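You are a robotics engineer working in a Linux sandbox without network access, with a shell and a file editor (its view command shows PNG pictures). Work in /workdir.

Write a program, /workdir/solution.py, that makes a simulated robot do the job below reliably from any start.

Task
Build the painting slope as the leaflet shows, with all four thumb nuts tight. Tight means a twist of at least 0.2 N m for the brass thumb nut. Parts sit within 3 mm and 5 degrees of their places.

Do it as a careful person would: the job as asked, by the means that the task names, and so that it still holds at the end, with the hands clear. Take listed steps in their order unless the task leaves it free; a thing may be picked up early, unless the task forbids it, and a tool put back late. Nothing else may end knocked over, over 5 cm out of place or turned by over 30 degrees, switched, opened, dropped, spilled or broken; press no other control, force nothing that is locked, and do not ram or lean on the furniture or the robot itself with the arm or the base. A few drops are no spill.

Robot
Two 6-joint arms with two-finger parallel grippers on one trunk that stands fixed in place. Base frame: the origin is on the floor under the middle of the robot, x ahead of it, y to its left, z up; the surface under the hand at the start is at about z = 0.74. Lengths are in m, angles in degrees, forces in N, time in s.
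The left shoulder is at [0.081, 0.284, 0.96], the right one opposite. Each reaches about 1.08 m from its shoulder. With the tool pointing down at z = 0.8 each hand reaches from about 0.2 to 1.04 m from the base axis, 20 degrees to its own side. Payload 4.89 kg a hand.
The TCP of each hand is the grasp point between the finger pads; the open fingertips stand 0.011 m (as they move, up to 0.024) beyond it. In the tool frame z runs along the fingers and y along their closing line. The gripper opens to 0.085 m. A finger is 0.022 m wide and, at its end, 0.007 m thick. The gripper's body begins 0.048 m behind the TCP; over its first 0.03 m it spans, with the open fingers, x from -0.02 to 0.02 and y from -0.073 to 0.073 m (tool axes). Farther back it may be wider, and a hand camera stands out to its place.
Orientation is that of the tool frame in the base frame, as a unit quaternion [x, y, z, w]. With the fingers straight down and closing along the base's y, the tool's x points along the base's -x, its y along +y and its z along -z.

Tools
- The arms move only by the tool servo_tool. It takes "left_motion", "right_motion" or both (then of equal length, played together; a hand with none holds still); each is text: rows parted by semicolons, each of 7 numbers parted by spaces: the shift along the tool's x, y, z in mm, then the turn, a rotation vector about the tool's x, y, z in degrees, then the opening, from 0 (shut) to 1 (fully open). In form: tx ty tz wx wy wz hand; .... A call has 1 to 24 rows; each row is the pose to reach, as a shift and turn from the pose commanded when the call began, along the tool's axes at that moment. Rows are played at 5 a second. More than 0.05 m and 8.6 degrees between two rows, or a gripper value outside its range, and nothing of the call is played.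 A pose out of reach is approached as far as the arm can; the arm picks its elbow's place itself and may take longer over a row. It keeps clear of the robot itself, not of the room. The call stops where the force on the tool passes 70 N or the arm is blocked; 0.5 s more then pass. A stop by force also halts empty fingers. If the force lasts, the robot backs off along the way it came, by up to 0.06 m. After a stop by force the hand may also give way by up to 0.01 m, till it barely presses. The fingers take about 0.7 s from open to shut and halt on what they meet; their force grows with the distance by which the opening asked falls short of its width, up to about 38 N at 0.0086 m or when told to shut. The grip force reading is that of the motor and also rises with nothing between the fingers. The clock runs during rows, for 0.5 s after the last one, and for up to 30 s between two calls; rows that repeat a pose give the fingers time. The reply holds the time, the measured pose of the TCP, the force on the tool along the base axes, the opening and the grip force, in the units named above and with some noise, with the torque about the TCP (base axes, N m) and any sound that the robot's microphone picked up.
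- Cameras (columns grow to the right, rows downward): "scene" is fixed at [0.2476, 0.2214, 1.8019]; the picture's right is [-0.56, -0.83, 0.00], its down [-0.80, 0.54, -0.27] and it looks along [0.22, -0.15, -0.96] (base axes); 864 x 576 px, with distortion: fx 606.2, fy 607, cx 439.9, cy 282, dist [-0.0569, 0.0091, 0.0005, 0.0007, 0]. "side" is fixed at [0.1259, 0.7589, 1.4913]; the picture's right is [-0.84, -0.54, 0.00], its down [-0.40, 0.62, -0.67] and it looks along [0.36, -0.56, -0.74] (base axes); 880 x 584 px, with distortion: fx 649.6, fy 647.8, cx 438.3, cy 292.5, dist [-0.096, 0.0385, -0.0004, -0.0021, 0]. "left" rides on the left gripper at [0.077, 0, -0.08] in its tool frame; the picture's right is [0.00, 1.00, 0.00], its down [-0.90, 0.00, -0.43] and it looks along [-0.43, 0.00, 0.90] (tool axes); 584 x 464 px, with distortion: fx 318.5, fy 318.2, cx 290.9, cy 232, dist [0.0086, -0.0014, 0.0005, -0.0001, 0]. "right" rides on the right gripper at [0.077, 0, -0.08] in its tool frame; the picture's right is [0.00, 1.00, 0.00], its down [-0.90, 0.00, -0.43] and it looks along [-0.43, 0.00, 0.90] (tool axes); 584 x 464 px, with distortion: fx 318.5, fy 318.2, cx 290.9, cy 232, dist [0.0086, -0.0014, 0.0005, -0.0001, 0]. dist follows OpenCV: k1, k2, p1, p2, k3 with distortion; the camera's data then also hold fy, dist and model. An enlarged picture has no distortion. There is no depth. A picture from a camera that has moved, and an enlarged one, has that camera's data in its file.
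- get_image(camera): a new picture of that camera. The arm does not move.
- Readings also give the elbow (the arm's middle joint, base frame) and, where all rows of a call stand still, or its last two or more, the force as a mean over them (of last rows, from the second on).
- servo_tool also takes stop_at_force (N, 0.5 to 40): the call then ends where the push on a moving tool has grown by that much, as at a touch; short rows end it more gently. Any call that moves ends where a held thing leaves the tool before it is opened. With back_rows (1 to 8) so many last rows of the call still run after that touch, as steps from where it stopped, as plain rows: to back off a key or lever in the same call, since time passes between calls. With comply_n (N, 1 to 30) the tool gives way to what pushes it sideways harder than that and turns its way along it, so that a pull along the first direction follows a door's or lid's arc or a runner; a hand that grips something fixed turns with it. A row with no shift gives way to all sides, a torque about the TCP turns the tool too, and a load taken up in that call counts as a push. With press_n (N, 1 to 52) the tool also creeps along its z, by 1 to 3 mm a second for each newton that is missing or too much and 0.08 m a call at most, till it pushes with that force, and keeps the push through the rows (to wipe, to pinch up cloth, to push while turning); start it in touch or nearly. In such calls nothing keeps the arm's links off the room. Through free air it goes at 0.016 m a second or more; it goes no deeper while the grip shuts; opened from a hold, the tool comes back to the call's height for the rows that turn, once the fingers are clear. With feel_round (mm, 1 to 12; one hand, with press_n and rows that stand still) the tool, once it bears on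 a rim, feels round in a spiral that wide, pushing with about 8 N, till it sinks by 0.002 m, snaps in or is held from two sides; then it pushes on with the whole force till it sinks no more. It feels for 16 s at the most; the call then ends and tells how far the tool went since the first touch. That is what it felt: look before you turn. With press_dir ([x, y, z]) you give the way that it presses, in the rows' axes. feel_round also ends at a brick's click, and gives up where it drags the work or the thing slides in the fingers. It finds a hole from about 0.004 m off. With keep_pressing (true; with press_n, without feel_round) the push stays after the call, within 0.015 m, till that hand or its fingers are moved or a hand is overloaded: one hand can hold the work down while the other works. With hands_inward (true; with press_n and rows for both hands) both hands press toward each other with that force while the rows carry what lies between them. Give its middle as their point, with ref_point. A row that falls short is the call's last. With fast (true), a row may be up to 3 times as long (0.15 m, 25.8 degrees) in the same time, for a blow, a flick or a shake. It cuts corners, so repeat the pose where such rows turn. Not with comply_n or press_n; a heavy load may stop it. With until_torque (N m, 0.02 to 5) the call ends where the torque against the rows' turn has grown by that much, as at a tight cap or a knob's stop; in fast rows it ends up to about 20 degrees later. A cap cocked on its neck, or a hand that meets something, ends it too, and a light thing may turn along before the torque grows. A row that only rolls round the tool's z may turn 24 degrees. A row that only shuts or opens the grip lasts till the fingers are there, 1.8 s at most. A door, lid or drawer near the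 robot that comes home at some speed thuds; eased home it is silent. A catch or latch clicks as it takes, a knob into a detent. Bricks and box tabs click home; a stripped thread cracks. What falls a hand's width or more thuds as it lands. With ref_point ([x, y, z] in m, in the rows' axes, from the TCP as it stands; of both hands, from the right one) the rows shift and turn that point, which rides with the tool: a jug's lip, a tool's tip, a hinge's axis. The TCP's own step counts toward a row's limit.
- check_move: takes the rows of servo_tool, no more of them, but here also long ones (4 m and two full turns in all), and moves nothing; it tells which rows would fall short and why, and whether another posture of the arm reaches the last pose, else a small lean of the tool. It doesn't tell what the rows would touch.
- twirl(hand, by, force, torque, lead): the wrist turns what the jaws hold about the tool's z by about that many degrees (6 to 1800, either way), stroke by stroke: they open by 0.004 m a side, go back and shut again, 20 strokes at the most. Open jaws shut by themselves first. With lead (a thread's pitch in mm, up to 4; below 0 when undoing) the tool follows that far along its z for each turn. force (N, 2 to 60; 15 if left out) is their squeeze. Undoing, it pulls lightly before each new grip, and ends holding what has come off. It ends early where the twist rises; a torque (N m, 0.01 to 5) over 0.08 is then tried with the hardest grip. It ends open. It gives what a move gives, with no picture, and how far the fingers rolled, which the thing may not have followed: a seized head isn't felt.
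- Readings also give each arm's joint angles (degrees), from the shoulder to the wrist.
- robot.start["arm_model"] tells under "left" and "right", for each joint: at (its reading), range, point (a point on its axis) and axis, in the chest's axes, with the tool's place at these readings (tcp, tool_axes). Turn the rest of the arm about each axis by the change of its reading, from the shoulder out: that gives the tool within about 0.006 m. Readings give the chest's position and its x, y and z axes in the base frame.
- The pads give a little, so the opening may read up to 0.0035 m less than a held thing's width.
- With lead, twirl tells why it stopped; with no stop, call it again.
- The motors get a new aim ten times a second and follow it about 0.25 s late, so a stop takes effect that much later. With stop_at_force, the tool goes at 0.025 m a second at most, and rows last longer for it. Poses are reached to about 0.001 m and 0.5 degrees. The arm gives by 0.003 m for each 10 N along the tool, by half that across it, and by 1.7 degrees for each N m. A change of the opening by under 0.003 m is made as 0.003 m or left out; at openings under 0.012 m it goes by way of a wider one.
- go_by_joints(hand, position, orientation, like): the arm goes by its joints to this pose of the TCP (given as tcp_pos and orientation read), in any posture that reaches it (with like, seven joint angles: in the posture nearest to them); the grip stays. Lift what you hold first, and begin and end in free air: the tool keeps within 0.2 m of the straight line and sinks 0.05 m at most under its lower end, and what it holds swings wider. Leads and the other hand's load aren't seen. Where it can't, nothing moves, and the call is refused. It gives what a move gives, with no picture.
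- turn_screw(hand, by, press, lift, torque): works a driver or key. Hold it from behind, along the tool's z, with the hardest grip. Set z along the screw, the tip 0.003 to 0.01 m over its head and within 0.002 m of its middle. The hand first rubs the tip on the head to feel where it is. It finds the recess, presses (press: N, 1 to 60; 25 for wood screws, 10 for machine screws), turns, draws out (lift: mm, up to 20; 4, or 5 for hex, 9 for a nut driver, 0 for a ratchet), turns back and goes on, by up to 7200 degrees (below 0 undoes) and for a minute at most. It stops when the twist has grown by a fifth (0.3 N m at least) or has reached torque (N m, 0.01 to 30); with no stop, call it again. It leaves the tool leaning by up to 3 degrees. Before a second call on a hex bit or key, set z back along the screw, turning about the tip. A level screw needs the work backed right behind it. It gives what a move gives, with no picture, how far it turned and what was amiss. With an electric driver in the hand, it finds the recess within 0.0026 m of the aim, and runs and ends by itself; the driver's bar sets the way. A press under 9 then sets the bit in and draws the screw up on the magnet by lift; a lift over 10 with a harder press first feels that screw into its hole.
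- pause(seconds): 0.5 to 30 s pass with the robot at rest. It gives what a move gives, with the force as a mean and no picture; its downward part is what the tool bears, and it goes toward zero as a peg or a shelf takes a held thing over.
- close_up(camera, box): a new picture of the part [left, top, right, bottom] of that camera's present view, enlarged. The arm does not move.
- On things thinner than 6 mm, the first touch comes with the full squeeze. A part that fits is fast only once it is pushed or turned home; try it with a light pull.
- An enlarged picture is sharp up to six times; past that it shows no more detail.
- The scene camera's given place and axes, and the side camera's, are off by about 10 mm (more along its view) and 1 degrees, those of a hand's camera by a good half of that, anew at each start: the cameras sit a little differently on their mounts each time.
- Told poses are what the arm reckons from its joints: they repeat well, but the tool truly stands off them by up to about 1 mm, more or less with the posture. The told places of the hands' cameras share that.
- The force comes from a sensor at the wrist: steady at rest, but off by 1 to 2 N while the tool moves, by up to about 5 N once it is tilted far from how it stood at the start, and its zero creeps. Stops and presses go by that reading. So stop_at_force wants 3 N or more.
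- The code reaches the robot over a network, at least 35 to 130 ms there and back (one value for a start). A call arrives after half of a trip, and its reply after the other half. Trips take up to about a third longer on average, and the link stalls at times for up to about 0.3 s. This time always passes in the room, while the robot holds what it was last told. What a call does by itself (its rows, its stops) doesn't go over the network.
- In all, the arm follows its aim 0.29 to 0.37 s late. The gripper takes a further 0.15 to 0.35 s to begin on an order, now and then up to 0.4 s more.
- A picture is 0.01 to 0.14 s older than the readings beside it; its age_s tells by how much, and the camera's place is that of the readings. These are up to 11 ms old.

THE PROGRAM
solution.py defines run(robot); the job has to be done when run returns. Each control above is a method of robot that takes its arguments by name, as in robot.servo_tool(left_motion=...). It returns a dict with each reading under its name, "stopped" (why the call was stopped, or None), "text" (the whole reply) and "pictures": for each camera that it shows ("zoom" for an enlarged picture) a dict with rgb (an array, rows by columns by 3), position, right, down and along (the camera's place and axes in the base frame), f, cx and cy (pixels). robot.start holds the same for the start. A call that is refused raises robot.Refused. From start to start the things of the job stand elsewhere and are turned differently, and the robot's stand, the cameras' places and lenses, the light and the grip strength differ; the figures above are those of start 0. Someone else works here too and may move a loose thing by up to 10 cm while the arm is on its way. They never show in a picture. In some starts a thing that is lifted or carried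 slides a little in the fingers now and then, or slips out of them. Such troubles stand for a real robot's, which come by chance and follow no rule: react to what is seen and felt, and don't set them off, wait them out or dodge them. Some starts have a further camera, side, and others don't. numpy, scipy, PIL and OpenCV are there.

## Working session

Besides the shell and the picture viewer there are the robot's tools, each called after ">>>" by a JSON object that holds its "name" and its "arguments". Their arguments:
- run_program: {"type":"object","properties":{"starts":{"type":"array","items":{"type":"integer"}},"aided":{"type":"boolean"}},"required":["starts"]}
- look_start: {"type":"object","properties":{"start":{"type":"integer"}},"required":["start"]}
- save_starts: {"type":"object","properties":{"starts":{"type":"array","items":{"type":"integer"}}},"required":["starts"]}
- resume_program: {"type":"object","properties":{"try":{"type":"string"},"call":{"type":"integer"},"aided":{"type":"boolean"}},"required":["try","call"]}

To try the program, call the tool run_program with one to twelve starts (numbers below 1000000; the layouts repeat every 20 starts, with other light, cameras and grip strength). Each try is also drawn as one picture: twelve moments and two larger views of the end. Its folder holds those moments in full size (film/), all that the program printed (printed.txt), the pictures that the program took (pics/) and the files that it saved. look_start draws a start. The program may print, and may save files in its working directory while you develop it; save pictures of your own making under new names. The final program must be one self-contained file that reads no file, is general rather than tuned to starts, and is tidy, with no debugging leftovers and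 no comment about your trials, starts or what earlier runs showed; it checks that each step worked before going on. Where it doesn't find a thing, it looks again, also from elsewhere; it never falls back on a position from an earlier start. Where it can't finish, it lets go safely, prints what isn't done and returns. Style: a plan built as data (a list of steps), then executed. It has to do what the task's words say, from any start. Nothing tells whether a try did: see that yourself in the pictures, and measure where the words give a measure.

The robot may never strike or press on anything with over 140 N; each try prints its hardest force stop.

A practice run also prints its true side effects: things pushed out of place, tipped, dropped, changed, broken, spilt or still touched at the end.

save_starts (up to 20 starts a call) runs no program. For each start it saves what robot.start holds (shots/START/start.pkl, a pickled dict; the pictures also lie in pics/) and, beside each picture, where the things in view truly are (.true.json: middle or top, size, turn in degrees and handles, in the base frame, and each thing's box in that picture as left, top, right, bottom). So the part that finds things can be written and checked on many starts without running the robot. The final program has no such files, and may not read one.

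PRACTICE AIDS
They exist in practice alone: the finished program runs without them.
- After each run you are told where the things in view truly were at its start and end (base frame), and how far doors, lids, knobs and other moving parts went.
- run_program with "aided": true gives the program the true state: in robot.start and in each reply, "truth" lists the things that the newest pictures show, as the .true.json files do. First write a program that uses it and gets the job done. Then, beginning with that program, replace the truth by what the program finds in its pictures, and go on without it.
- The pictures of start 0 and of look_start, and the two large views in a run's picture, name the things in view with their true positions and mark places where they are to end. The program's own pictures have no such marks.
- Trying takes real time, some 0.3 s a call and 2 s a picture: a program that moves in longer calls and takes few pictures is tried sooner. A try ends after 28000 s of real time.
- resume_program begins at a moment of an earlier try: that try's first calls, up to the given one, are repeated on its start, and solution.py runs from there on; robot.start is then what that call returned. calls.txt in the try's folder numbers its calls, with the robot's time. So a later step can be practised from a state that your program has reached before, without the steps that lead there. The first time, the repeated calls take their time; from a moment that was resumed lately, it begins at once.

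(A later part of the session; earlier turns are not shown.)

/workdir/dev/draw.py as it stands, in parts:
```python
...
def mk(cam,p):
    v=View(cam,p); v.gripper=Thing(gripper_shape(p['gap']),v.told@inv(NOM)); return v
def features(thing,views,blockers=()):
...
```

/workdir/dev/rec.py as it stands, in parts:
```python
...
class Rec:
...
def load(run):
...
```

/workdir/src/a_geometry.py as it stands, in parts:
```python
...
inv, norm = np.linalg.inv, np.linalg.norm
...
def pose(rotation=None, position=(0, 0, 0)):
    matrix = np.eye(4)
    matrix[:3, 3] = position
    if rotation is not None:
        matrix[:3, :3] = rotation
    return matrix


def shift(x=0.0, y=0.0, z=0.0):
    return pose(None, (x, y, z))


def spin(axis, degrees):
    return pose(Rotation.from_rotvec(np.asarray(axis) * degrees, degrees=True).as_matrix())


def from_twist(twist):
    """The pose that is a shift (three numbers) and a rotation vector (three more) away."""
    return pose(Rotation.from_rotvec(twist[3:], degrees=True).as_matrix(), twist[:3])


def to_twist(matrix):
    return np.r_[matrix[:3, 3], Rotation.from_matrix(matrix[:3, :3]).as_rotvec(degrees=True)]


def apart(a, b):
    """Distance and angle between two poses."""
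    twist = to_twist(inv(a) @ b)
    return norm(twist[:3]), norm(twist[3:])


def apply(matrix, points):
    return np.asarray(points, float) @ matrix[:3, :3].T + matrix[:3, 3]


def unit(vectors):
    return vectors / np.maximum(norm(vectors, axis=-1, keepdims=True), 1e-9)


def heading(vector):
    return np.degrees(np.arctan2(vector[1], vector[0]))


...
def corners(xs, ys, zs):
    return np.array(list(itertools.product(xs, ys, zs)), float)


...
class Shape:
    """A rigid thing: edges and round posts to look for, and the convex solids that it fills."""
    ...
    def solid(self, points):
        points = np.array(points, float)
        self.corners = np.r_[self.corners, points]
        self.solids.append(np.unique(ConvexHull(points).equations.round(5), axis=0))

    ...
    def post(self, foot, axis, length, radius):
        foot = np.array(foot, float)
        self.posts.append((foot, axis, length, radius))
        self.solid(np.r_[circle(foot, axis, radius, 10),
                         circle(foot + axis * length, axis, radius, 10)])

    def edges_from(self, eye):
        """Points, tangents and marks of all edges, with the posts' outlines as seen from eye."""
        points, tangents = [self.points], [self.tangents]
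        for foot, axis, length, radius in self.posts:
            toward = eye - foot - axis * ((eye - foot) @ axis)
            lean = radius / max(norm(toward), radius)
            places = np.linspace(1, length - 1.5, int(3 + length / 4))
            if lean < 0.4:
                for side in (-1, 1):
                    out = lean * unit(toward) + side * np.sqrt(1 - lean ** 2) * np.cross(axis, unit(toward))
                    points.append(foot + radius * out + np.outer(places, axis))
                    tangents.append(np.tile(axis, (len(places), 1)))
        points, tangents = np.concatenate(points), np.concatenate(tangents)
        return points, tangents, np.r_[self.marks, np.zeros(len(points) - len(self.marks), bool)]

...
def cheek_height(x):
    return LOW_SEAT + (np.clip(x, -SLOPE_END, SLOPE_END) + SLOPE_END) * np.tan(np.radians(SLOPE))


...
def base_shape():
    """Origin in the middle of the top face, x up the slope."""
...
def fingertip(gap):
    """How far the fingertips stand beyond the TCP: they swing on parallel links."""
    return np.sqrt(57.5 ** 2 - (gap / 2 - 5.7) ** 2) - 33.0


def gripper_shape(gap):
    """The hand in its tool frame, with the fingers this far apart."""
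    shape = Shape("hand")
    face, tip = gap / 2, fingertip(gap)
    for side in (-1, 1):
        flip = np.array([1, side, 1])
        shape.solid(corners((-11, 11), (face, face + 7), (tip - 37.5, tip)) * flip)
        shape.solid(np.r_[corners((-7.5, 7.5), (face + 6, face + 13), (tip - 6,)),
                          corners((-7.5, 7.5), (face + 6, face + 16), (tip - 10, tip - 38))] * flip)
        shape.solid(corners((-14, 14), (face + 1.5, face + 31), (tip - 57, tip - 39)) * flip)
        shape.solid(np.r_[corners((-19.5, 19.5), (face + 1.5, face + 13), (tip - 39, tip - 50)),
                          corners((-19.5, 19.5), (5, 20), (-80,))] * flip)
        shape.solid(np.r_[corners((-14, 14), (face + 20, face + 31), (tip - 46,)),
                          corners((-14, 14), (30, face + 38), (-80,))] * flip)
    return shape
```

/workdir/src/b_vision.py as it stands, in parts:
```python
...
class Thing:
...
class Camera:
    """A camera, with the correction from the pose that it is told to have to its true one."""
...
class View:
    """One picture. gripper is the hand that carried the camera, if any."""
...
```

View /tmp/g.png

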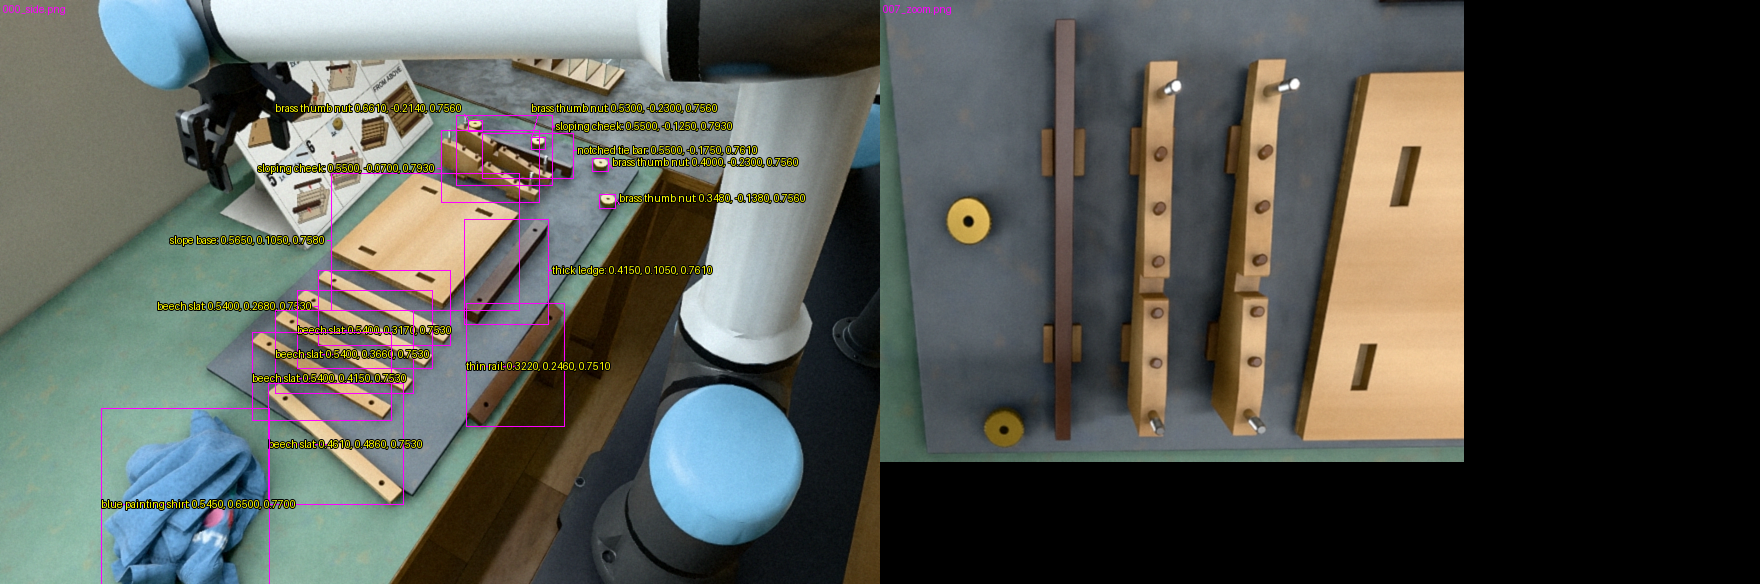

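```bash
cd /workdir; python3 - <<'E'
import re
s=open('src/a_geometry.py').read()
s=s.replace('''    def edges_from(self, eye):''','''    def add(self, other, place):
        """Takes in another shape that stands at this place."""
        turned = place[:3, :3].T
        self.tags += [t + len(set(self.tags)) for t in other.tags]
        self.points = np.r_[self.points, apply(place, other.points)]
        self.tangents = np.r_[self.tangents, other.tangents @ turned]
        self.marks = np.r_[self.marks, other.marks]
        self.corners = np.r_[self.corners, apply(place, other.corners)]
        self.posts += [(apply(place, foot), axis @ turned, *size) for foot, axis, *size in other.posts]
        self.solids += [planes @ inv(place) for planes in other.solids]

    @property
    def surface(self):
        return np.r_[self.points, self.corners]

    def edges_from(self, eye):''')
s=s.replace('''def gripper_shape(gap):
    """The hand in its tool frame, with the fingers this far apart."""
    shape = Shape("hand")''','''def finger_shape(gap):
    """The fingers and their links in the tool frame, when they are this far apart."""
    shape = Shape("fingers")''')
s+='''

def hand_shape(gap):
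    """The fingers with the gripper's body, its camera and the wrist."""
    shape = finger_shape(gap)
    shape.solid(np.r_[corners((-20, 20), (-45, 45), (-48,)), corners((-38, 38), (-45, 45), (-80, -150))])
    shape.solid(corners((55, 100), (-22, 22), (-72, -130)))
    shape.solid(corners((-70, -35), (-25, 25), (-80, -130)))
    shape.post((0, 0, -150), -Z, 150, 55)
    return shape
'''
open('src/a_geometry.py','w').write(s)
E
cat > src/c_hand.py <<'E'
from b_vision import *  # build: drop


# ---------------------------------------------------------------- the hands

DOWN = pose(np.diag([-1.0, 1.0, -1.0]))
CAMERA_IN_TOOL = pose(np.c_[(0, 1, 0), (-0.90238, 0, -0.43094), (-0.43094, 0, 0.90238)], (77, 0, -80))
FULL_GAP = 85.3
MOST_YAW = 125.0


class Setback(Exception):
    """A step did not work this time."""


def yaw_of(tool):
    """How far the tool is turned about the vertical from its usual way of pointing down."""
    _, _, z, w = Rotation.from_matrix((tool @ DOWN)[:3, :3]).as_quat(canonical=True)
    return np.degrees(2 * np.arctan2(z, w))


def tool_at(position, yaw=0.0, lean=0.0):
    """The tool pointing down, turned by yaw, its tip swung toward its camera's side by lean."""
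    return pose(None, position) @ spin(Z, yaw) @ spin(Y, lean) @ DOWN


def tool_viewing(point, distance, yaw=0.0, lean=15.0):
    """The tool pose whose camera has the point in the middle of its picture."""
    camera = tool_at((0, 0, 0), yaw, lean) @ CAMERA_IN_TOOL
    return tool_at(point - camera[:3, 2] * distance - camera[:3, 3], yaw, lean)


def between(a, b, step, turn):
    """Poses from a (left out) to b, turning about the vertical the way that the wrist can."""
    yaws = yaw_of(a), yaw_of(b)
    leans = [to_twist(spin(Z, -yaw) @ tool @ DOWN)[3:] for yaw, tool in zip(yaws, (a, b))]
    travel, swing = norm(b[:3, 3] - a[:3, 3]), np.hypot(yaws[1] - yaws[0], norm(leans[1] - leans[0]))
    count = int(max(1, np.ceil(travel / step), np.ceil(swing / turn)))
    return [pose(None, (1 - k) * a[:3, 3] + k * b[:3, 3]) @ spin(Z, (1 - k) * yaws[0] + k * yaws[1])
            @ from_twist(np.r_[0, 0, 0, (1 - k) * leans[0] + k * leans[1]]) @ DOWN
            for k in np.arange(1, count + 1) / count]


class Hand:
    """One arm with its gripper and camera. aim is the pose last commanded, pose the one read."""

    def __init__(self, robot, side):
        self.robot, self.side = robot, side
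        self.sign = 1 if side == "left" else -1
        self.camera = Camera(side)
        self.opening = 1.0
        self.load = None          # the thing in the fingers, with its pose in the tool frame
        self.read(robot.start)
        self.aim, self.landings = self.pose.copy(), 1
        joints = robot.start["arm_model"][side]["joints"]
        self.shoulder = 1000 * (np.array(robot.start["chest position"]) + np.r_[
            joints[0]["point"][:2], joints[1]["point"][2]] @ np.array(robot.start["chest axes"]))

    def reaches(self, tool, spare=0.0):
        """Whether the arm can put the tool there without being stretched, folded or wrung."""
        wrist = apply(tool, (0, 0, -242)) - self.shoulder
        out = norm(wrist[:2])
        if out < 330 + spare or abs(yaw_of(tool)) > MOST_YAW:
            return False
        across = spin(Z, heading(wrist) + self.sign * np.degrees(np.arcsin(134 / out)))[:3, 1]
        forearm_end = wrist + self.sign * 134 * across - 100 * unit(np.cross(tool[:3, 2], across))
        return norm(forearm_end) < 808 - spare

    def read(self, reply):
        reading = {key[len(self.side) + 1:]: value for key, value in reply.items()
                   if key.startswith(self.side + "_")}
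        self.pose = pose(Rotation.from_quat(reading["orientation"]).as_matrix(),
                         np.array(reading["tcp_pos"]) * 1000)
        self.gap = reading["finger_gap"] * 1000
        self.force = np.array(reading.get("mean force", reading["ft_force"]), float)
        self.torque = np.array(reading["torque"], float)
        return reply

    def lose_aim(self):
        """After a call that ends where the robot decides, its aim is known only from the reading."""
        self.aim, self.landings = self.pose.copy(), 0

    def rows(self, poses):
        return "; ".join(" ".join(f"{value:.3f}" for value in (*to_twist(inv(self.aim) @ p), self.opening))
                         for p in poses)

    def play(self, poses, **options):
        """Runs through the poses; returns why the robot stopped, or None."""
        for first in range(0, len(poses), 24):
            part = poses[first:first + 24]
            reply = self.read(self.robot.servo_tool(**{self.side + "_motion": self.rows(part)}, **options))
            stopped = reply["stopped"] or ("out of reach" if "out of reach" in reply["text"] else None)
            if stopped or "press_n" in options or "comply_n" in options:
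                self.lose_aim()
            else:
                self.aim = part[-1].copy()
            if stopped:
                return stopped

    def go(self, *targets, step=40.0, turn=7.0, **options):
        poses = [self.aim]
        for target in targets:
            poses += between(poses[-1], target, step, turn)
        return self.play(poses[1:] + [poses[-1]] * 2, **options)

    def fly(self, *targets, **options):
        """A move through free air; each one tells a little more about where the robot aims."""
        stopped = self.go(*targets, **options)
        if stopped:
            raise Setback(f"the {self.side} arm was stopped: {stopped}")
        self.landings += 1
        self.aim = self.aim @ from_twist(to_twist(inv(self.aim) @ self.pose) / self.landings)

    def grip(self, gap):
        self.opening = float(np.clip(gap / FULL_GAP, 0, 1))
        self.play([self.aim] * 2)

    def rest(self, seconds=0.5):
        self.read(self.robot.pause(seconds=seconds))

    def look(self, box=None):
        """A picture from the hand's camera, of all that it sees or enlarged to a box of that."""
        if box is None:
            picture = self.robot.get_image(camera=self.side)["pictures"][self.side]
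        else:
            picture = self.robot.close_up(camera=self.side, box=[int(v) for v in box])["pictures"]["zoom"]
        view = View(self.camera, picture)
        self.pose = view.told @ inv(CAMERA_IN_TOOL)
        view.gripper = Thing(finger_shape(self.gap), self.pose)
        return view
E
sed -i 's/gripper_shape/finger_shape/' dev/draw.py
python3 - <<'E'
import pickle
d=pickle.load(open('/workdir/shots/3/start.pkl','rb'))
print([k for k in d]); print(d['arm_model']['left'])
for s in range(20):
    d=pickle.load(open('/workdir/shots/%d/start.pkl'%s,'rb')); print(d['chest position'],d['left_tcp_pos'],d['right_tcp_pos'],list(d['pictures']),d['pictures']['scene']['position'],d['pictures']['scene']['rgb'].shape,d['pictures']['left']['rgb'].shape,d['pictures']['left']['f'])
E
```

```text
['stopped', 'text', 'time_s', 'left_tcp_pos', 'left_orientation', 'left_ft_force', 'left_torque', 'left_finger_gap', 'left_finger_force', 'left_joint angles', 'left_elbow', 'right_tcp_pos', 'right_orientation', 'right_ft_force', 'right_torque', 'right_finger_gap', 'right_finger_force', 'right_joint angles', 'right_elbow', 'chest position', 'chest axes', 'pictures', 'arm_model']
{'at': [13.96, 8.2, 0.0, 103.56, 111.87, 89.99, 14.15], 'range': [[-170.0, 170.0], [-95.0, 112.0], [0.0, 0.0], [2.0, 164.0], [-66.0, 273.0], [-170.0, 170.0], [-175.0, 175.0]], 'point': [[0.06, 0.42, 0.0], [0.0267, 0.2861, 0.0], [0.0267, 0.2861, 0.0], [0.1171, 0.3986, 0.4207], [0.4704, 0.3107, 0.2754], [0.4398, 0.1875, 0.2754], [0.537, 0.1633, 0.1756]], 'axis': [[0.0, 0.0, -1.0], [0.2413, 0.9705, 0.0], [0.0, 0.0, 0.0], [0.2413, 0.9705, 0.0], [-0.2413, -0.9705, 0.0], [0.9705, -0.2413, 0.002], [-0.0019, 0.0006, 1.0]], 'slides': [False, False, False, False, False, False, False], 'tcp': [0.5373, 0.1632, 0.0335],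 'tool_axes': [[-1.0, -0.0034, -0.0019], [-0.0034, 1.0, -0.0006], [0.0019, -0.0006, -1.0]]}
[-0.0, 0.0001, 0.9601] [0.6187, 0.3721, 1.0534] [0.5738, -0.1879, 1.0765] ['scene', 'right', 'left', 'side'] [0.2476 0.2214 1.8019] (576, 864, 3) (464, 584, 3) 318.5
[-0.0, 0.0001, 0.9599] [0.6773, 0.2606, 1.0468] [0.5419, -0.1425, 0.9934] ['scene', 'right', 'left', 'side'] [0.2647 0.1397 1.7862] (576, 864, 3) (464, 584, 3) 318.5
[0.0001, 0.0, 0.9599] [0.6023, 0.2022, 1.0628] [0.6923, -0.4077, 1.0013] ['scene', 'right', 'left', 'side'] [ 0.4021 -0.0258  1.8079] (576, 864, 3) (464, 584, 3) 318.5
[-0.0002, 0.0002, 0.9599] [0.5371, 0.1635, 0.9934] [0.7226, -0.3319, 0.9926] ['scene', 'right', 'left', 'side'] [0.2448 0.1308 1.8262] (576, 864, 3) (464, 584, 3) 318.5
[0.0002, -0.0001, 0.9601] [0.552, 0.099, 1.0362] [0.6673, -0.3594, 1.0038] ['scene', 'right', 'left', 'side'] [ 0.2958 -0.1836  1.7665] (576, 864, 3) (464, 584, 3) 318.5
[-0.0001, -0.0, 0.9601] [0.6213, 0.3822, 1.0242] [0.6439, -0.2218, 0.9978] ['scene', 'right', 'left', 'side'] [0.6454 0.0829 1.8977] (576, 864, 3) (464, 584, 3) 318.5
[0.0001, -0.0001, 0.9601] [0.5485, 0.1175, 1.036] [0.6781, -0.4347, 1.0225] ['scene', 'right', 'left', 'side'] [ 0.2733 -0.056   1.8167] (576, 864, 3) (464, 584, 3) 318.5
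[0.0001, -0.0003, 0.9598] [0.5888, 0.2346, 1.0063] [0.615, -0.3347, 1.0689] ['scene', 'right', 'left', 'side'] [ 0.2939 -0.0563  1.7596] (576, 864, 3) (464, 584, 3) 318.5
[-0.0, 0.0001, 0.9598] [0.6312, 0.3423, 1.0474] [0.5619, -0.2106, 1.0233] ['scene', 'right', 'left', 'side'] [ 0.2951 -0.0382  1.7674] (576, 864, 3) (464, 584, 3) 318.5
[0.0001, 0.0, 0.96] [0.6236, 0.2763, 1.0168] [0.524, -0.1998, 1.0165] ['scene', 'right', 'left', 'side'] [0.2414 0.0883 1.8451] (576, 864, 3) (464, 584, 3) 318.5
[0.0001, 0.0001, 0.96] [0.655, 0.3463, 1.0377] [0.6019, -0.1714, 1.0586] ['scene', 'right', 'left', 'side'] [ 0.4282 -0.0094  1.7818] (576, 864, 3) (464, 584, 3) 318.5
[-0.0001, -0.0001, 0.9601] [0.6489, 0.3494, 1.0765] [0.6062, -0.1847, 1.0462] ['scene', 'right', 'left', 'side'] [0.4086 0.0575 1.8219] (576, 864, 3) (464, 584, 3) 318.5
[0.0001, 0.0, 0.9601] [0.5293, 0.1855, 1.0291] [0.6762, -0.2885, 1.0149] ['scene', 'right', 'left', 'side'] [ 0.336  -0.0702  1.7712] (576, 864, 3) (464, 584, 3) 318.5
[-0.0, -0.0001, 0.9599] [0.5428, 0.1406, 1.0489] [0.5473, -0.3517, 1.0201] ['scene', 'right', 'left', 'side'] [0.2012 0.087  1.7913] (576, 864, 3) (464, 584, 3) 318.5
[-0.0001, -0.0001, 0.9599] [0.5171, 0.3048, 1.0868] [0.6063, -0.1729, 1.0568] ['scene', 'right', 'left', 'side'] [0.2835 0.0481 1.7548] (576, 864, 3) (464, 584, 3) 318.5
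[0.0001, 0.0, 0.9601] [0.5993, 0.2848, 1.0677] [0.5103, -0.2327, 1.0915] ['scene', 'right', 'left', 'side'] [0.1533 0.1117 1.8094] (576, 864, 3) (464, 584, 3) 318.5
[0.0001, -0.0, 0.96] [0.507, 0.3602, 1.0597] [0.55, -0.106, 0.9918] ['scene', 'right', 'left', 'side'] [0.4303 0.3854 1.8243] (576, 864, 3) (464, 584, 3) 318.5
[0.0001, -0.0, 0.9599] [0.5046, 0.2442, 1.0648] [0.5497, -0.2543, 0.9942] ['scene', 'right', 'left', 'side'] [ 0.4345 -0.1325  1.7467] (576, 864, 3) (464, 584, 3) 318.5
[0.0001, -0.0002, 0.9601] [0.5416, 0.1445, 1.0472] [0.6888, -0.3975, 1.0104] ['scene', 'right', 'left', 'side'] [ 0.4218 -0.0928  1.8036] (576, 864, 3) (464, 584, 3) 318.5
[-0.0, 0.0001, 0.9601] [0.6336, 0.3339, 0.999] [0.6797, -0.2855, 1.0535] ['scene', 'right', 'left', 'side'] [0.4048 0.0037 1.7875] (576, 864, 3) (464, 584, 3) 318.5
```

```bash
cd /workdir; python3 - <<'E'
s=open('src/c_hand.py').read()
s=s.replace('''        joints = robot.start["arm_model"][side]["joints"]
        self.shoulder = 1000 * (np.array(robot.start["chest position"]) + np.r_[
            joints[0]["point"][:2], joints[1]["point"][2]] @ np.array(robot.start["chest axes"]))
''','''        self.shoulder = np.array([60, 420 * self.sign, 960])
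''')
s=s.replace('''        if out < 330 + spare or abs(yaw_of(tool)) > MOST_YAW:
            return False
        across = spin(Z, heading(wrist) + self.sign * np.degrees(np.arcsin(134 / out)))[:3, 1]
''','''        if out < 330 + spare:
            return False
        bearing = heading(wrist) + self.sign * np.degrees(np.arcsin(134 / out))
        across = spin(Z, bearing)[:3, 1]
''')
s=s.replace('''        return norm(forearm_end) < 808 - spare''','''        return norm(forearm_end) < 808 - spare and abs(yaw_of(tool) - bearing) < 165''')
s=s.replace("MOST_YAW = 125.0\n","")
open('src/c_hand.py','w').write(s)
E
cat > src/e_build.py <<'E'
from d_find import *  # build: drop


# ---------------------------------------------------------------- the plan

@dataclass
class Step:
    name: str
    shape: Shape
    seat: np.ndarray         # where the part ends, in the base's frame
    entry: float             # how far above its seat it first meets its counterpart
    let_go: float = 0.0      # how far above its seat the fingers have to leave it


ACROSS = spin(Z, 90)
RAIL_TOPS = {-STUD_X: LOW_SEAT + 24, STUD_X: cheek_height(STUD_X) + 12}

PLAN = [
    *(Step(f"cheek {n}", CHEEK, shift(y=y), TENON_LENGTH) for n, y in enumerate((SPAN, -SPAN), 1)),
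    Step("tie bar", TIE, shift(NOTCH_X, 0, NOTCH_FLOOR) @ ACROSS, 30),
    *(Step(f"slat {n}", SLAT, shift(x, 0, cheek_height(x)) @ spin(Y, -SLOPE) @ shift(z=4.5) @ ACROSS,
           PEG_LENGTH, let_go=0 if n == 1 else 4.3) for n, x in enumerate(PEG_XS[::-1], 1)),
    Step("thin rail", RAIL, shift(STUD_X, 0, RAIL_TOPS[STUD_X] - 6) @ ACROSS, 24.5),
    Step("thick ledge", LEDGE, shift(-STUD_X, 0, RAIL_TOPS[-STUD_X] - 12) @ ACROSS, 36.5),
    *(Step(f"thumb nut {n}", NUT, shift(x, y, RAIL_TOPS[x] + 9), 12.5)
      for n, (x, y) in enumerate(itertools.product((-STUD_X, STUD_X), (-SPAN, SPAN)), 1)),
]


@dataclass
class Grip:
    width: float             # of the part between the fingers
    tips: float              # height of the fingertips in the part's frame
    places: tuple            # along the part, the best first


GRIPS = {CHEEK: Grip(14, 9, (20,)), TIE: Grip(10, -4, (-28,)), SLAT: Grip(20, 0.5, (-10,)),
         RAIL: Grip(24, 0.5, (-10,)), LEDGE: Grip(24, 0, (-10,)), NUT: Grip(26, -2, (0,))}
HELD_SPREAD = (3, 0.6, 2, 1.5, 3, 0.5)


def likenesses(shape):
    """Turns about its own z after which the part looks the same."""
    return [spin(Z, turn) for turn in {CHEEK: (0,), NUT: range(0, 360, 15)}.get(shape, (0, 180))]


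class Builder:
    def __init__(self, robot):
        self.robot = robot
        self.hands = [Hand(robot, side) for side in ("right", "left")]
        self.work = None          # the base with all that is built on it
        self.loose = []
        self.safe_height = 900.0

    # ------------------------------------------------------------ getting about

    def park(self, hand):
        home = tool_at((350, 700 * hand.sign, 1050))
        if apart(hand.aim, home)[0] > 20:
            self.travel(hand, home)

    def use(self, hand):
        for other in self.hands:
            if other is not hand:
                self.park(other)

    def travel(self, hand, target):
        height = max(self.safe_height, min(hand.aim[2, 3], target[2, 3]))
        raised = [shift(z=max(0, height - tool[2, 3])) @ tool for tool in (hand.aim, target)]
        hand.fly(*raised, target)

    def calibrate(self, hand, guess):
        """Looks at the base from all sides, which tells both its pose and how the camera sits."""
        self.use(hand)
        views = []
        for x, y, distance, yaw, lean in ((0, 0, 290, -80, -15), (0, 0, 270, -80, 15), (-40, -110, 300, 0, 10),
                                          (0, 0, 270, 0, 15), (-30, 0, 290, 0, -10), (-40, 110, 300, 0, 10),
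                                          (0, 0, 270, 80, 15), (0, 0, 290, 80, -15)):
            tool = tool_viewing(guess[:3, 3] + (x, y, 0), distance, yaw, lean)
            if hand.reaches(tool):
                self.travel(hand, tool)
                views.append(hand.look())
        found = fit(BASE, guess, views, (2, 2, 1, 0.5, 0.5, 1), mount_spread=(4, 4, 8, 0.5, 0.5, 0.5))
        found = fit(BASE, found.pose, views, (1, 1, 1, 0.5, 0.5, 0.5), mount_spread=(2, 2, 2, 0.3, 0.3, 0.3))
        note("calibrated", hand.side, len(views), found.score, to_twist(hand.camera.mount), to_twist(found.pose))
        return found.pose

    # ------------------------------------------------------------ picking

    def grasps(self, thing, seat):
        """Ways to take the part, as (cost, hand, tool in the part's frame, its pose before and after)."""
        grip = GRIPS[thing.shape]
        for hand, place in itertools.product(self.hands, grip.places):
            tool = shift(place, 0, grip.tips + fingertip(grip.width))
            for flip in (spin(Z, 0), spin(Z, 180)) if thing.shape is CHEEK else (np.eye(4),):
                for start, end in itertools.product(likenesses(thing.shape), repeat=2):
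                    hold = tool @ flip @ DOWN
                    before, after = thing.pose @ start @ hold, seat @ end @ hold
                    if hand.reaches(before, 10) and hand.reaches(after, 10):
                        cost = (abs(yaw_of(before)) + abs(yaw_of(after))
                                + 0.3 * norm(before[:2, 3] - hand.shoulder[:2])
                                + 0.3 * norm(after[:2, 3] - hand.shoulder[:2]))
                        yield cost, hand, hold, thing.pose @ start, end

    def pick(self, step):
        seat = self.work.pose @ step.seat
        options = [(*grasp, thing) for thing in self.loose if thing.shape is step.shape
                   for grasp in self.grasps(thing, seat)]
        _, hand, hold, start, end, thing = min(options, key=lambda option: option[0])
        self.use(hand)
        hand.opening, views = 1.0, []
        level = tool_at(apply(start, hold[:3, 3]), yaw_of(start @ hold))
        for side in (-55, 55):
            self.travel(hand, level @ shift(20, side, -130))
            views.append(hand.look())
        others = [other for other in self.loose if other is not thing] + [self.work]
        found = max((fit(step.shape, start @ spin(X, roll), views, (2, 2, 2, 8, 2, 1), others)
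                     for roll in (0, -25, 25)), key=lambda f: f.score)
        note("seen", found.score, found.marks, to_twist(inv(start) @ found.pose))
        grip = GRIPS[step.shape]
        hand.opening = (grip.width + 12) / FULL_GAP
        hand.fly(found.pose @ shift(z=35) @ hold)
        views.append(hand.look())
        again = fit(step.shape, found.pose, views, (1, 1, 1, 2, 1, 0.5), others)
        note("again", again.score, again.marks, to_twist(inv(found.pose) @ again.pose))
        stopped = hand.go(again.pose @ hold, stop_at_force=6)
        if stopped:
            raise Setback(stopped)
        hand.grip(0)
        note("gap", hand.gap)
        held = inv(hand.pose) @ again.pose
        hand.fly(hand.aim @ shift(z=-25))
        self.loose.remove(thing)
        hand.load = Thing(step.shape, held)
        self.check_load(hand, hand.look())
        return hand, step.seat @ end

    def check_load(self, hand, view):
        load = hand.load
        found = fit(load.shape, hand.pose @ load.pose, [view], HELD_SPREAD)
        note("held", found.score, found.marks, to_twist(inv(hand.pose @ load.pose) @ found.pose), found.doubt)
        load.pose = inv(hand.pose) @ found.pose

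    # ------------------------------------------------------------ setting in

    def line_up(self, hand, seat, height, spread):
        """Brings the load to this height above its seat; returns how far off it was there."""
        view = hand.look()
        self.check_load(hand, view)
        carried = Thing(hand.load.shape, hand.pose @ hand.load.pose)
        found = fit(self.work.shape, self.work.pose, [view], spread, [carried])
        note("work", found.score, found.marks, to_twist(inv(self.work.pose) @ found.pose), found.doubt)
        self.work.pose = found.pose
        off = to_twist(inv(self.work.pose @ seat @ shift(z=height)) @ carried.pose)
        note("off", off)
        return off

    def set_in(self, hand, step, seat):
        def tool(height):
            return self.work.pose @ seat @ shift(z=height) @ inv(hand.load.pose)

        hover = step.entry + 4
        self.travel(hand, tool(hover + 20))
        self.line_up(hand, seat, hover + 20, (2, 2, 1, 0.2, 0.2, 0.5))
        for _ in range(3):
            hand.fly(tool(hover))
            off = self.line_up(hand, seat, hover, (1, 1, 0.5, 0.1, 0.1, 0.3))
            if norm(off[:2]) < 0.5 and abs(off[5]) < 0.25:
                break
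        if step.shape is NUT:
            return self.screw_on(hand, step, seat, tool)
        stopped = hand.go(tool(step.let_go or -1.5), step=5, stop_at_force=6)
        left = to_twist(inv(self.work.pose @ seat) @ hand.pose @ hand.load.pose)
        note("down", stopped, left, hand.force)
        self.line_up(hand, seat, 0, (1, 1, 0.5, 0.1, 0.1, 0.3))
        self.let_go(hand, step, seat)

    def let_go(self, hand, step, seat):
        hand.grip(GRIPS[step.shape].width + 6)
        hand.load = None
        hand.fly(hand.aim @ shift(z=-30))
        hand.opening = 1.0
        hand.fly(hand.aim @ shift(z=-70))
        view = hand.look()
        part = Thing(step.shape, self.work.pose @ seat)
        self.work.pose = fit(self.work.shape, self.work.pose, [view], (2, 2, 1, 0.2, 0.2, 0.5), [part]).pose
        found = fit(step.shape, self.work.pose @ seat, [view], (1, 1, 3, 2, 2, 1), [self.work])
        note("placed", found.score, found.marks, to_twist(inv(self.work.pose @ seat) @ found.pose), found.doubt)
        self.work.shape.add(step.shape, seat)

    def screw_on(self, hand, step, seat, tool):
        stopped = hand.go(tool(5), step=5, stop_at_force=4)
        note("down", stopped, to_twist(inv(self.work.pose @ seat) @ hand.pose @ hand.load.pose), hand.force)
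        for _ in range(5):
            reply = hand.read(self.robot.twirl(hand=hand.side, by=1800, force=15, torque=0.35, lead=1))
            hand.lose_aim()
            note("twirl", reply["stopped"], to_twist(inv(self.work.pose @ seat) @ hand.pose @ hand.load.pose))
            if "tight" in reply["text"] or reply["stopped"]:
                break
        self.let_go(hand, step, seat)

    def prepare(self):
        self.loose = survey(self.robot)
        base = next(thing for thing in self.loose if thing.shape is BASE)
        self.loose.remove(base)
        for hand in self.hands[::-1]:
            base.pose = self.calibrate(hand, base.pose)
        self.work = Thing(base_shape(), base.pose)

    def do(self, step):
        hand, seat = self.pick(step)
        self.set_in(hand, step, seat)
E
cat > src/d_find.py <<'E'
from c_hand import *  # build: drop

np.set_printoptions(precision=2, suppress=True, linewidth=170)


def note(*a):
    print(*(round(float(x), 2) if isinstance(x, (float, np.floating)) else x for x in a))


def survey(robot):
    out = []
    for t in robot.start["truth"]:
        for key, shape, dz, turn in (("base", BASE, 9, 90), ("cheek", CHEEK, -33, 90), ("tie", TIE, 0, 0), ("slat", SLAT, 0, 0),
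                                     ("rail", RAIL, 0, 0), ("ledge", LEDGE, 0, 0), ("nut", NUT, 2, 0)):
            if key in t["name"]:
                yaw = t["yaw"] + turn
                if shape is BASE:
                    yaw = (yaw + 90) % 180 - 90
                out.append(Thing(shape, pose(None, np.array(t["centre"]) * 1000 + (0, 0, dz)) @ spin(Z, yaw)))
    return out
E
cat > dev/main.py <<'E'
# dev driver: checkpoints between steps, resume
import sys,os,pickle,json,traceback,io
sys.path[:0]=['/workdir/dev','/workdir/src']
import e_build as B
from rec import Rec
SH={k:getattr(B,k) for k in('BASE','CHEEK','TIE','SLAT','RAIL','LEDGE','NUT')}
class Pk(pickle.Pickler):
    def persistent_id(s,o):
        if isinstance(o,Rec): return 'robot'
        if isinstance(o,B.Shape):
            for k,v in SH.items():
                if o is v: return k
def loadck(f,robot):
    class U(pickle.Unpickler):
        def persistent_load(s,p): return robot if p=='robot' else SH[p]
    return U(open(f,'rb')).load()
def main(robot,resume=None,last=99):
    robot=Rec(robot); first=0; n0=0
    if resume:
        b,first,n0=loadck('/workdir/runs/'+resume,robot); robot.n=n0
    else:
        b=B.Builder(robot); b.prepare()
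    for k,step in enumerate(B.PLAN):
        if k<first: continue
        if k>last: break
        Pk(open('ck%d.pkl'%k,'wb')).dump((b,k,robot.n))
        print('==',k,step.name,'call',robot.n); robot.name=step.name
        b.do(step)
    for h in b.hands: b.park(h)
E
cat > solution.py <<'E'
import sys; sys.path[:0]=['/workdir/dev']
from main import main
def run(robot): main(robot,last=9)
E
python3 -c "import solution"
```

```text
(no output)
```

>>> {"name": "run_program", "arguments": {"starts": [4], "aided": true}}

```text
start 4: the program crashed; ended at 132 s after 94 calls; force stops 0; side effects: none; picture: runs/007_start4/film.png
truly, at the start (base frame, m): slope base middle [0.615, -0.045, 0.758], turned -90.0 degrees; sloping cheek middle [0.6, -0.22, 0.793], turned -90.0 degrees; sloping cheek middle [0.6, -0.275, 0.793], turned -90.0 degrees; notched tie bar middle [0.6, -0.325, 0.761], turned 0.0 degrees; beech slat middle [0.59, 0.118, 0.753], turned 0.0 degrees; beech slat middle [0.59, 0.167, 0.753], turned 0.0 degrees; beech slat middle [0.59, 0.216, 0.753], turned 0.0 degrees; beech slat middle [0.59, 0.265, 0.753], turned 0.0 degrees; beech slat middle [0.59, 0.314, 0.753], turned 0.0 degrees; thick ledge middle [0.465, -0.045, 0.761], turned -90.0 degrees; thin rail middle [0.399, -0.198, 0.755], turned -99.0 degrees; brass thumb nut middle [0.45, -0.38, 0.756], turned 90.0 degrees; brass thumb nut middle [0.459, -0.261, 0.756], turned 3.0 degrees; brass thumb nut middle [0.569, -0.396, 0.756], turned -93.0 degrees; brass thumb nut middle [0.692, -0.384, 0.756], turned 82.0 degrees; grey drawing board middle [0.56, -0.04, 0.748], turned -90.0 degrees
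truly, at the end (base frame, m): slope base middle [0.615, -0.045, 0.758], turned -90.0 degrees; sloping cheek middle [0.615, -0.134, 0.8], turned -90.0 degrees; sloping cheek middle [0.615, 0.045, 0.8], turned -90.0 degrees; notched tie bar middle [0.599, -0.3, 0.762], turned 3.0 degrees; beech slat middle [0.59, 0.118, 0.753], turned 0.0 degrees; beech slat middle [0.59, 0.167, 0.753], turned 0.0 degrees; beech slat middle [0.59, 0.216, 0.753], turned 0.0 degrees; beech slat middle [0.59, 0.265, 0.753], turned 0.0 degrees; beech slat middle [0.59, 0.314, 0.753], turned 0.0 degrees; thick ledge middle [0.465, -0.045, 0.761], turned -90.0 degrees; thin rail middle [0.399, -0.198, 0.755], turned -99.0 degrees; brass thumb nut middle [0.45, -0.38, 0.756], turned 90.0 degrees; brass thumb nut middle [0.459, -0.261, 0.756], turned 3.0 degrees; brass thumb nut middle [0.569, -0.396, 0.756], turned -93.0 degrees; brass thumb nut middle [0.692, -0.384, 0.756], turned 82.0 degrees; grey drawing board middle [0.56, -0.04, 0.748], turned -90.0 degrees
 0.19 0.19 0.15]
off [ 1.25  0.89 -0.2   0.5   0.16  0.25]
held 0.79 0.78 [ 0.04 -0.06 -0.04 -0.06 -0.06  0.01] [0.22 0.34 0.22 0.54 0.29 0.16]
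work 1.0 1.0 [ 0.26  0.11  0.07 -0.   -0.01 -0.03] [0.59 0.18 0.43 0.1  0.1  0.16]
off [ 0.11  0.4  -0.01  0.44  0.09  0.28]
held 0.8 0.82 [ 0.01  0.    0.    0.02 -0.02 -0.  ] [0.22 0.34 0.22 0.53 0.29 0.16]
work 1.0 1.0 [ 0.09  0.03  0.03 -0.   -0.    0.02] [0.59 0.18 0.43 0.1  0.1  0.16]
off [ 0.09  0.37 -0.04  0.46  0.08  0.26]
held 0.8 0.8 [-0.01  0.01 -0.    0.01  0.01  0.01] [0.22 0.34 0.22 0.54 0.29 0.16]
work 1.0 1.0 [-0.23 -0.02 -0.07 -0.    0.   -0.01] [0.59 0.17 0.43 0.1  0.1  0.15]
off [ 1.22  0.95  0.24  0.03 -0.15 -0.22]
down stopped in row 6 (right hand): the force on the tool changed by as much as was asked; the commanded pose now lies on the row's line, as far along as the tool got [ 0.16 -0.23 -0.   -0.28 -0.21 -0.15] [ 0.17 -2.95  1.94]
held 0.82 0.87 [-0.05 -0.1   0.09  0.04  0.23  0.09] [0.21 0.34 0.21 0.53 0.29 0.16]
work 0.96 1.0 [-0.03  0.08 -0.02  0.01  0.   -0.  ] [0.63 0.18 0.42 0.1  0.1  0.16]
off [ 0.65  0.17 -0.03 -0.16 -0.04  0.02]
placed 0.88 0.86 [ 0.39  0.26  0.36 -0.14 -0.65 -0.03] [0.17 0.2  0.27 0.3  0.32 0.08]
== 2 tie bar call 83
seen 0.89 1.0 [ 1.07  1.47 -0.73  0.25  0.14  0.09]
again 0.88 1.0 [-0.14  0.03 -0.04 -0.11 -0.05  0.03]
gap 10.0
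held 0.93 1.0 [ 0.09  0.41 -0.67 -0.54  0.94  0.05] [0.22 0.29 1.32 1.34 1.15 0.09]
Traceback (most recent call last):
  File "solution.py", line 3, in run
    def run(robot): main(robot,last=9)
                    ~~~~^^^^^^^^^^^^^^
  File "/workdir/dev/main.py", line 28, in main
    b.do(step)
    ~~~~^^^^^^
  File "/workdir/src/e_build.py", line 212, in do
    self.set_in(hand, step, seat)
    ~~~~~~~~~~~^^^^^^^^^^^^^^^^^^
  File "/workdir/src/e_build.py", line 163, in set_in
    self.travel(hand, tool(hover + 20))
    ~~~~~~~~~~~^^^^^^^^^^^^^^^^^^^^^^^^
  File "/workdir/src/e_build.py", line 70, in travel
    hand.fly(*raised, target)
    ~~~~~~~~^^^^^^^^^^^^^^^^^
  File "/workdir/src/c_hand.py", line 108, in fly
    raise Setback(f"the {self.side} arm was stopped: {stopped}")
c_hand.Setback: the right arm was stopped: stopped in row 8 (right hand): the held thing left the tool; the commanded pose is now the measured one
```

```bash
cd /workdir/runs/007_start4; cat printed.txt | head -42 | cut -c1-200; tail -14 calls.log | cut -c1-330
```

```text
calibrated left 8 0.94 [-2.3   3.07  8.79  0.43 -0.38 -0.2 ] [615.41 -43.34 767.75   0.06   0.05   0.02]
calibrated right 8 0.91 [-1.24 -1.61 -1.04  0.73 -0.37  0.01] [615.92 -43.24 766.72   0.07  -0.     0.12]
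== 0 cheek 1 call 35
seen 0.84 0.75 [ 1.09  1.33 -0.18 -0.09 -0.15  0.09]
again 0.84 0.77 [ 0.02  0.01 -0.06 -0.14  0.1  -0.03]
gap 14.0
held 0.79 0.83 [-0.28  0.18 -0.09 -0.52  0.08 -0.04] [0.22 0.35 0.22 0.54 0.29 0.16]
held 0.79 0.87 [ 0.04  0.13 -0.02  0.17 -0.03  0.  ] [0.22 0.36 0.22 0.56 0.29 0.16]
work 1.0 1.0 [ 0.24 -0.1   0.06 -0.01 -0.    0.03] [1.02 0.25 0.88 0.19 0.2  0.16]
off [ 1.29  0.62  0.5   0.29 -0.09 -0.22]
held 0.81 0.88 [ 0.    0.12 -0.02  0.19  0.01  0.03] [0.22 0.35 0.22 0.55 0.29 0.16]
work 1.0 1.0 [-0.08 -0.21 -0.04 -0.    0.    0.01] [0.59 0.18 0.43 0.1  0.1  0.16]
off [ 1.29  0.71  0.33  0.47 -0.09 -0.2 ]
held 0.8 0.88 [ 0.    0.05  0.    0.08 -0.01  0.03] [0.22 0.35 0.22 0.55 0.29 0.16]
work 1.0 1.0 [ 0.01 -0.01  0.   -0.    0.    0.  ] [0.59 0.18 0.43 0.1  0.1  0.16]
off [ 1.37  0.76  0.33  0.56 -0.1  -0.17]
held 0.8 0.88 [ 0.    0.05  0.01  0.06 -0.01  0.03] [0.22 0.35 0.22 0.55 0.29 0.16]
work 1.0 1.0 [-0.09  0.07 -0.03 -0.    0.   -0.01] [0.59 0.18 0.43 0.1  0.1  0.16]
off [ 1.16  0.5   0.36 -0.06  0.09 -0.14]
down stopped in row 3 (right hand): the force on the tool changed by as much as was asked; the commanded pose now lies on the row's line, as far along as the tool got [ 0.24  0.28 10.25 -0.19  0.11 -0
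held 0.8 0.87 [ 0.01 -0.02 -0.04  0.02 -0.09 -0.02] [0.22 0.35 0.22 0.55 0.29 0.16]
work 1.0 1.0 [-0.05  0.15 -0.01 -0.    0.    0.  ] [0.6  0.18 0.43 0.1  0.1  0.16]
off [ 1.04  0.64 10.39  0.01  0.04 -0.12]
placed 0.86 0.87 [ 0.33  0.01 -0.02  0.31 -0.64 -0.02] [0.18 0.22 0.31 0.32 0.34 0.09]
== 1 cheek 2 call 59
seen 0.85 0.73 [ 1.08  1.58 -0.18  0.08 -0.02  0.11]
again 0.85 0.77 [-0.11 -0.02 -0.07 -0.05  0.09  0.01]
gap 14.0
held 0.8 0.82 [-0.41  0.18 -0.06 -0.68  0.03  0.2 ] [0.21 0.34 0.22 0.53 0.29 0.16]
held 0.78 0.78 [ 0.03  0.18 -0.03  0.27 -0.02  0.03] [0.22 0.36 0.23 0.55 0.3  0.16]
work 1.0 1.0 [-0.54 -0.17  0.06 -0.02 -0.01 -0.02] [0.5  0.16 0.44 0.19 0.19 0.15]
off [ 1.25  0.89 -0.2   0.5   0.16  0.25]
held 0.79 0.78 [ 0.04 -0.06 -0.04 -0.06 -0.06  0.01] [0.22 0.34 0.22 0.54 0.29 0.16]
work 1.0 1.0 [ 0.26  0.11  0.07 -0.   -0.01 -0.03] [0.59 0.18 0.43 0.1  0.1  0.16]
off [ 0.11  0.4  -0.01  0.44  0.09  0.28]
held 0.8 0.82 [ 0.01  0.    0.    0.02 -0.02 -0.  ] [0.22 0.34 0.22 0.53 0.29 0.16]
work 1.0 1.0 [ 0.09  0.03  0.03 -0.   -0.    0.02] [0.59 0.18 0.43 0.1  0.1  0.16]
off [ 0.09  0.37 -0.04  0.46  0.08  0.26]
held 0.8 0.8 [-0.01  0.01 -0.    0.01  0.01  0.01] [0.22 0.34 0.22 0.54 0.29 0.16]
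work 1.0 1.0 [-0.23 -0.02 -0.07 -0.    0.   -0.01] [0.59 0.17 0.43 0.1  0.1  0.15]
off [ 1.22  0.95  0.24  0.03 -0.15 -0.22]
down stopped in row 6 (right hand): the force on the tool changed by as much as was asked; the commanded pose now lies on the row's line, as far along as the tool got [ 0.16 -0.23 -0.   -0.28 -0.21 -0
81 83s(1.0) servo_tool ['right'] {} p[636.4, -133.9, 830.4] F[-0.9, -1.3, -0.6] T[0.18, -0.11, 0.01] g20.5 
82 84s(0.6) servo_tool ['right'] {} p[636.6, -134.8, 900.7] F[-0.3, 0.1, -1.2] T[-0.04, -0.04, 0.0] g84.8 
83 84s(0.6) get_image [] {'camera': 'right'} 
84 85s(1.1) servo_tool ['right'] {} p[552.0, -380.1, 910.7] F[0.6, -0.2, -0.1] T[0.03, 0.1, 0.01] g84.8 
85 86s(0.6) get_image [] {'camera': 'right'} 
86 87s(0.8) servo_tool ['right'] {} p[552.5, -270.2, 911.2] F[0.3, -0.3, -0.3] T[0.03, 0.05, 0.0] g84.8 
87 88s(0.9) get_image [] {'camera': 'right'} 
88 88s(0.7) servo_tool ['right'] {} p[573.6, -324.0, 815.9] F[0.2, 0.0, -0.3] T[0.0, 0.02, 0.02] g22.0 
89 89s(0.6) get_image [] {'camera': 'right'} 
90 90s(0.9) servo_tool ['right'] {'stop_at_force': 6} p[572.9, -323.6, 780.6] F[-0.2, -0.5, -0.1] T[0.05, -0.05, 0.01] g22.0 
91 91s(1.4) servo_tool ['right'] {} p[572.8, -323.7, 780.7] F[0.1, -0.4, -0.7] T[0.0, 0.0, -0.02] g10.0 
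92 92s(0.9) servo_tool ['right'] {} p[573.0, -323.9, 805.6] F[0.0, 0.0, -0.8] T[0.0, 0.02, 0.01] g10.0 
93 93s(1.0) get_image [] {'camera': 'right'} 
94 95s(1.5) servo_tool ['right'] {} p[590.3, -246.1, 899.8] F[0.5, 0.0, -0.9] T[0.0, 0.07, 0.01] g0.0 STOP stopped in row 8 (right hand): the held thing left the tool; the commanded pose is now the measured one 
```

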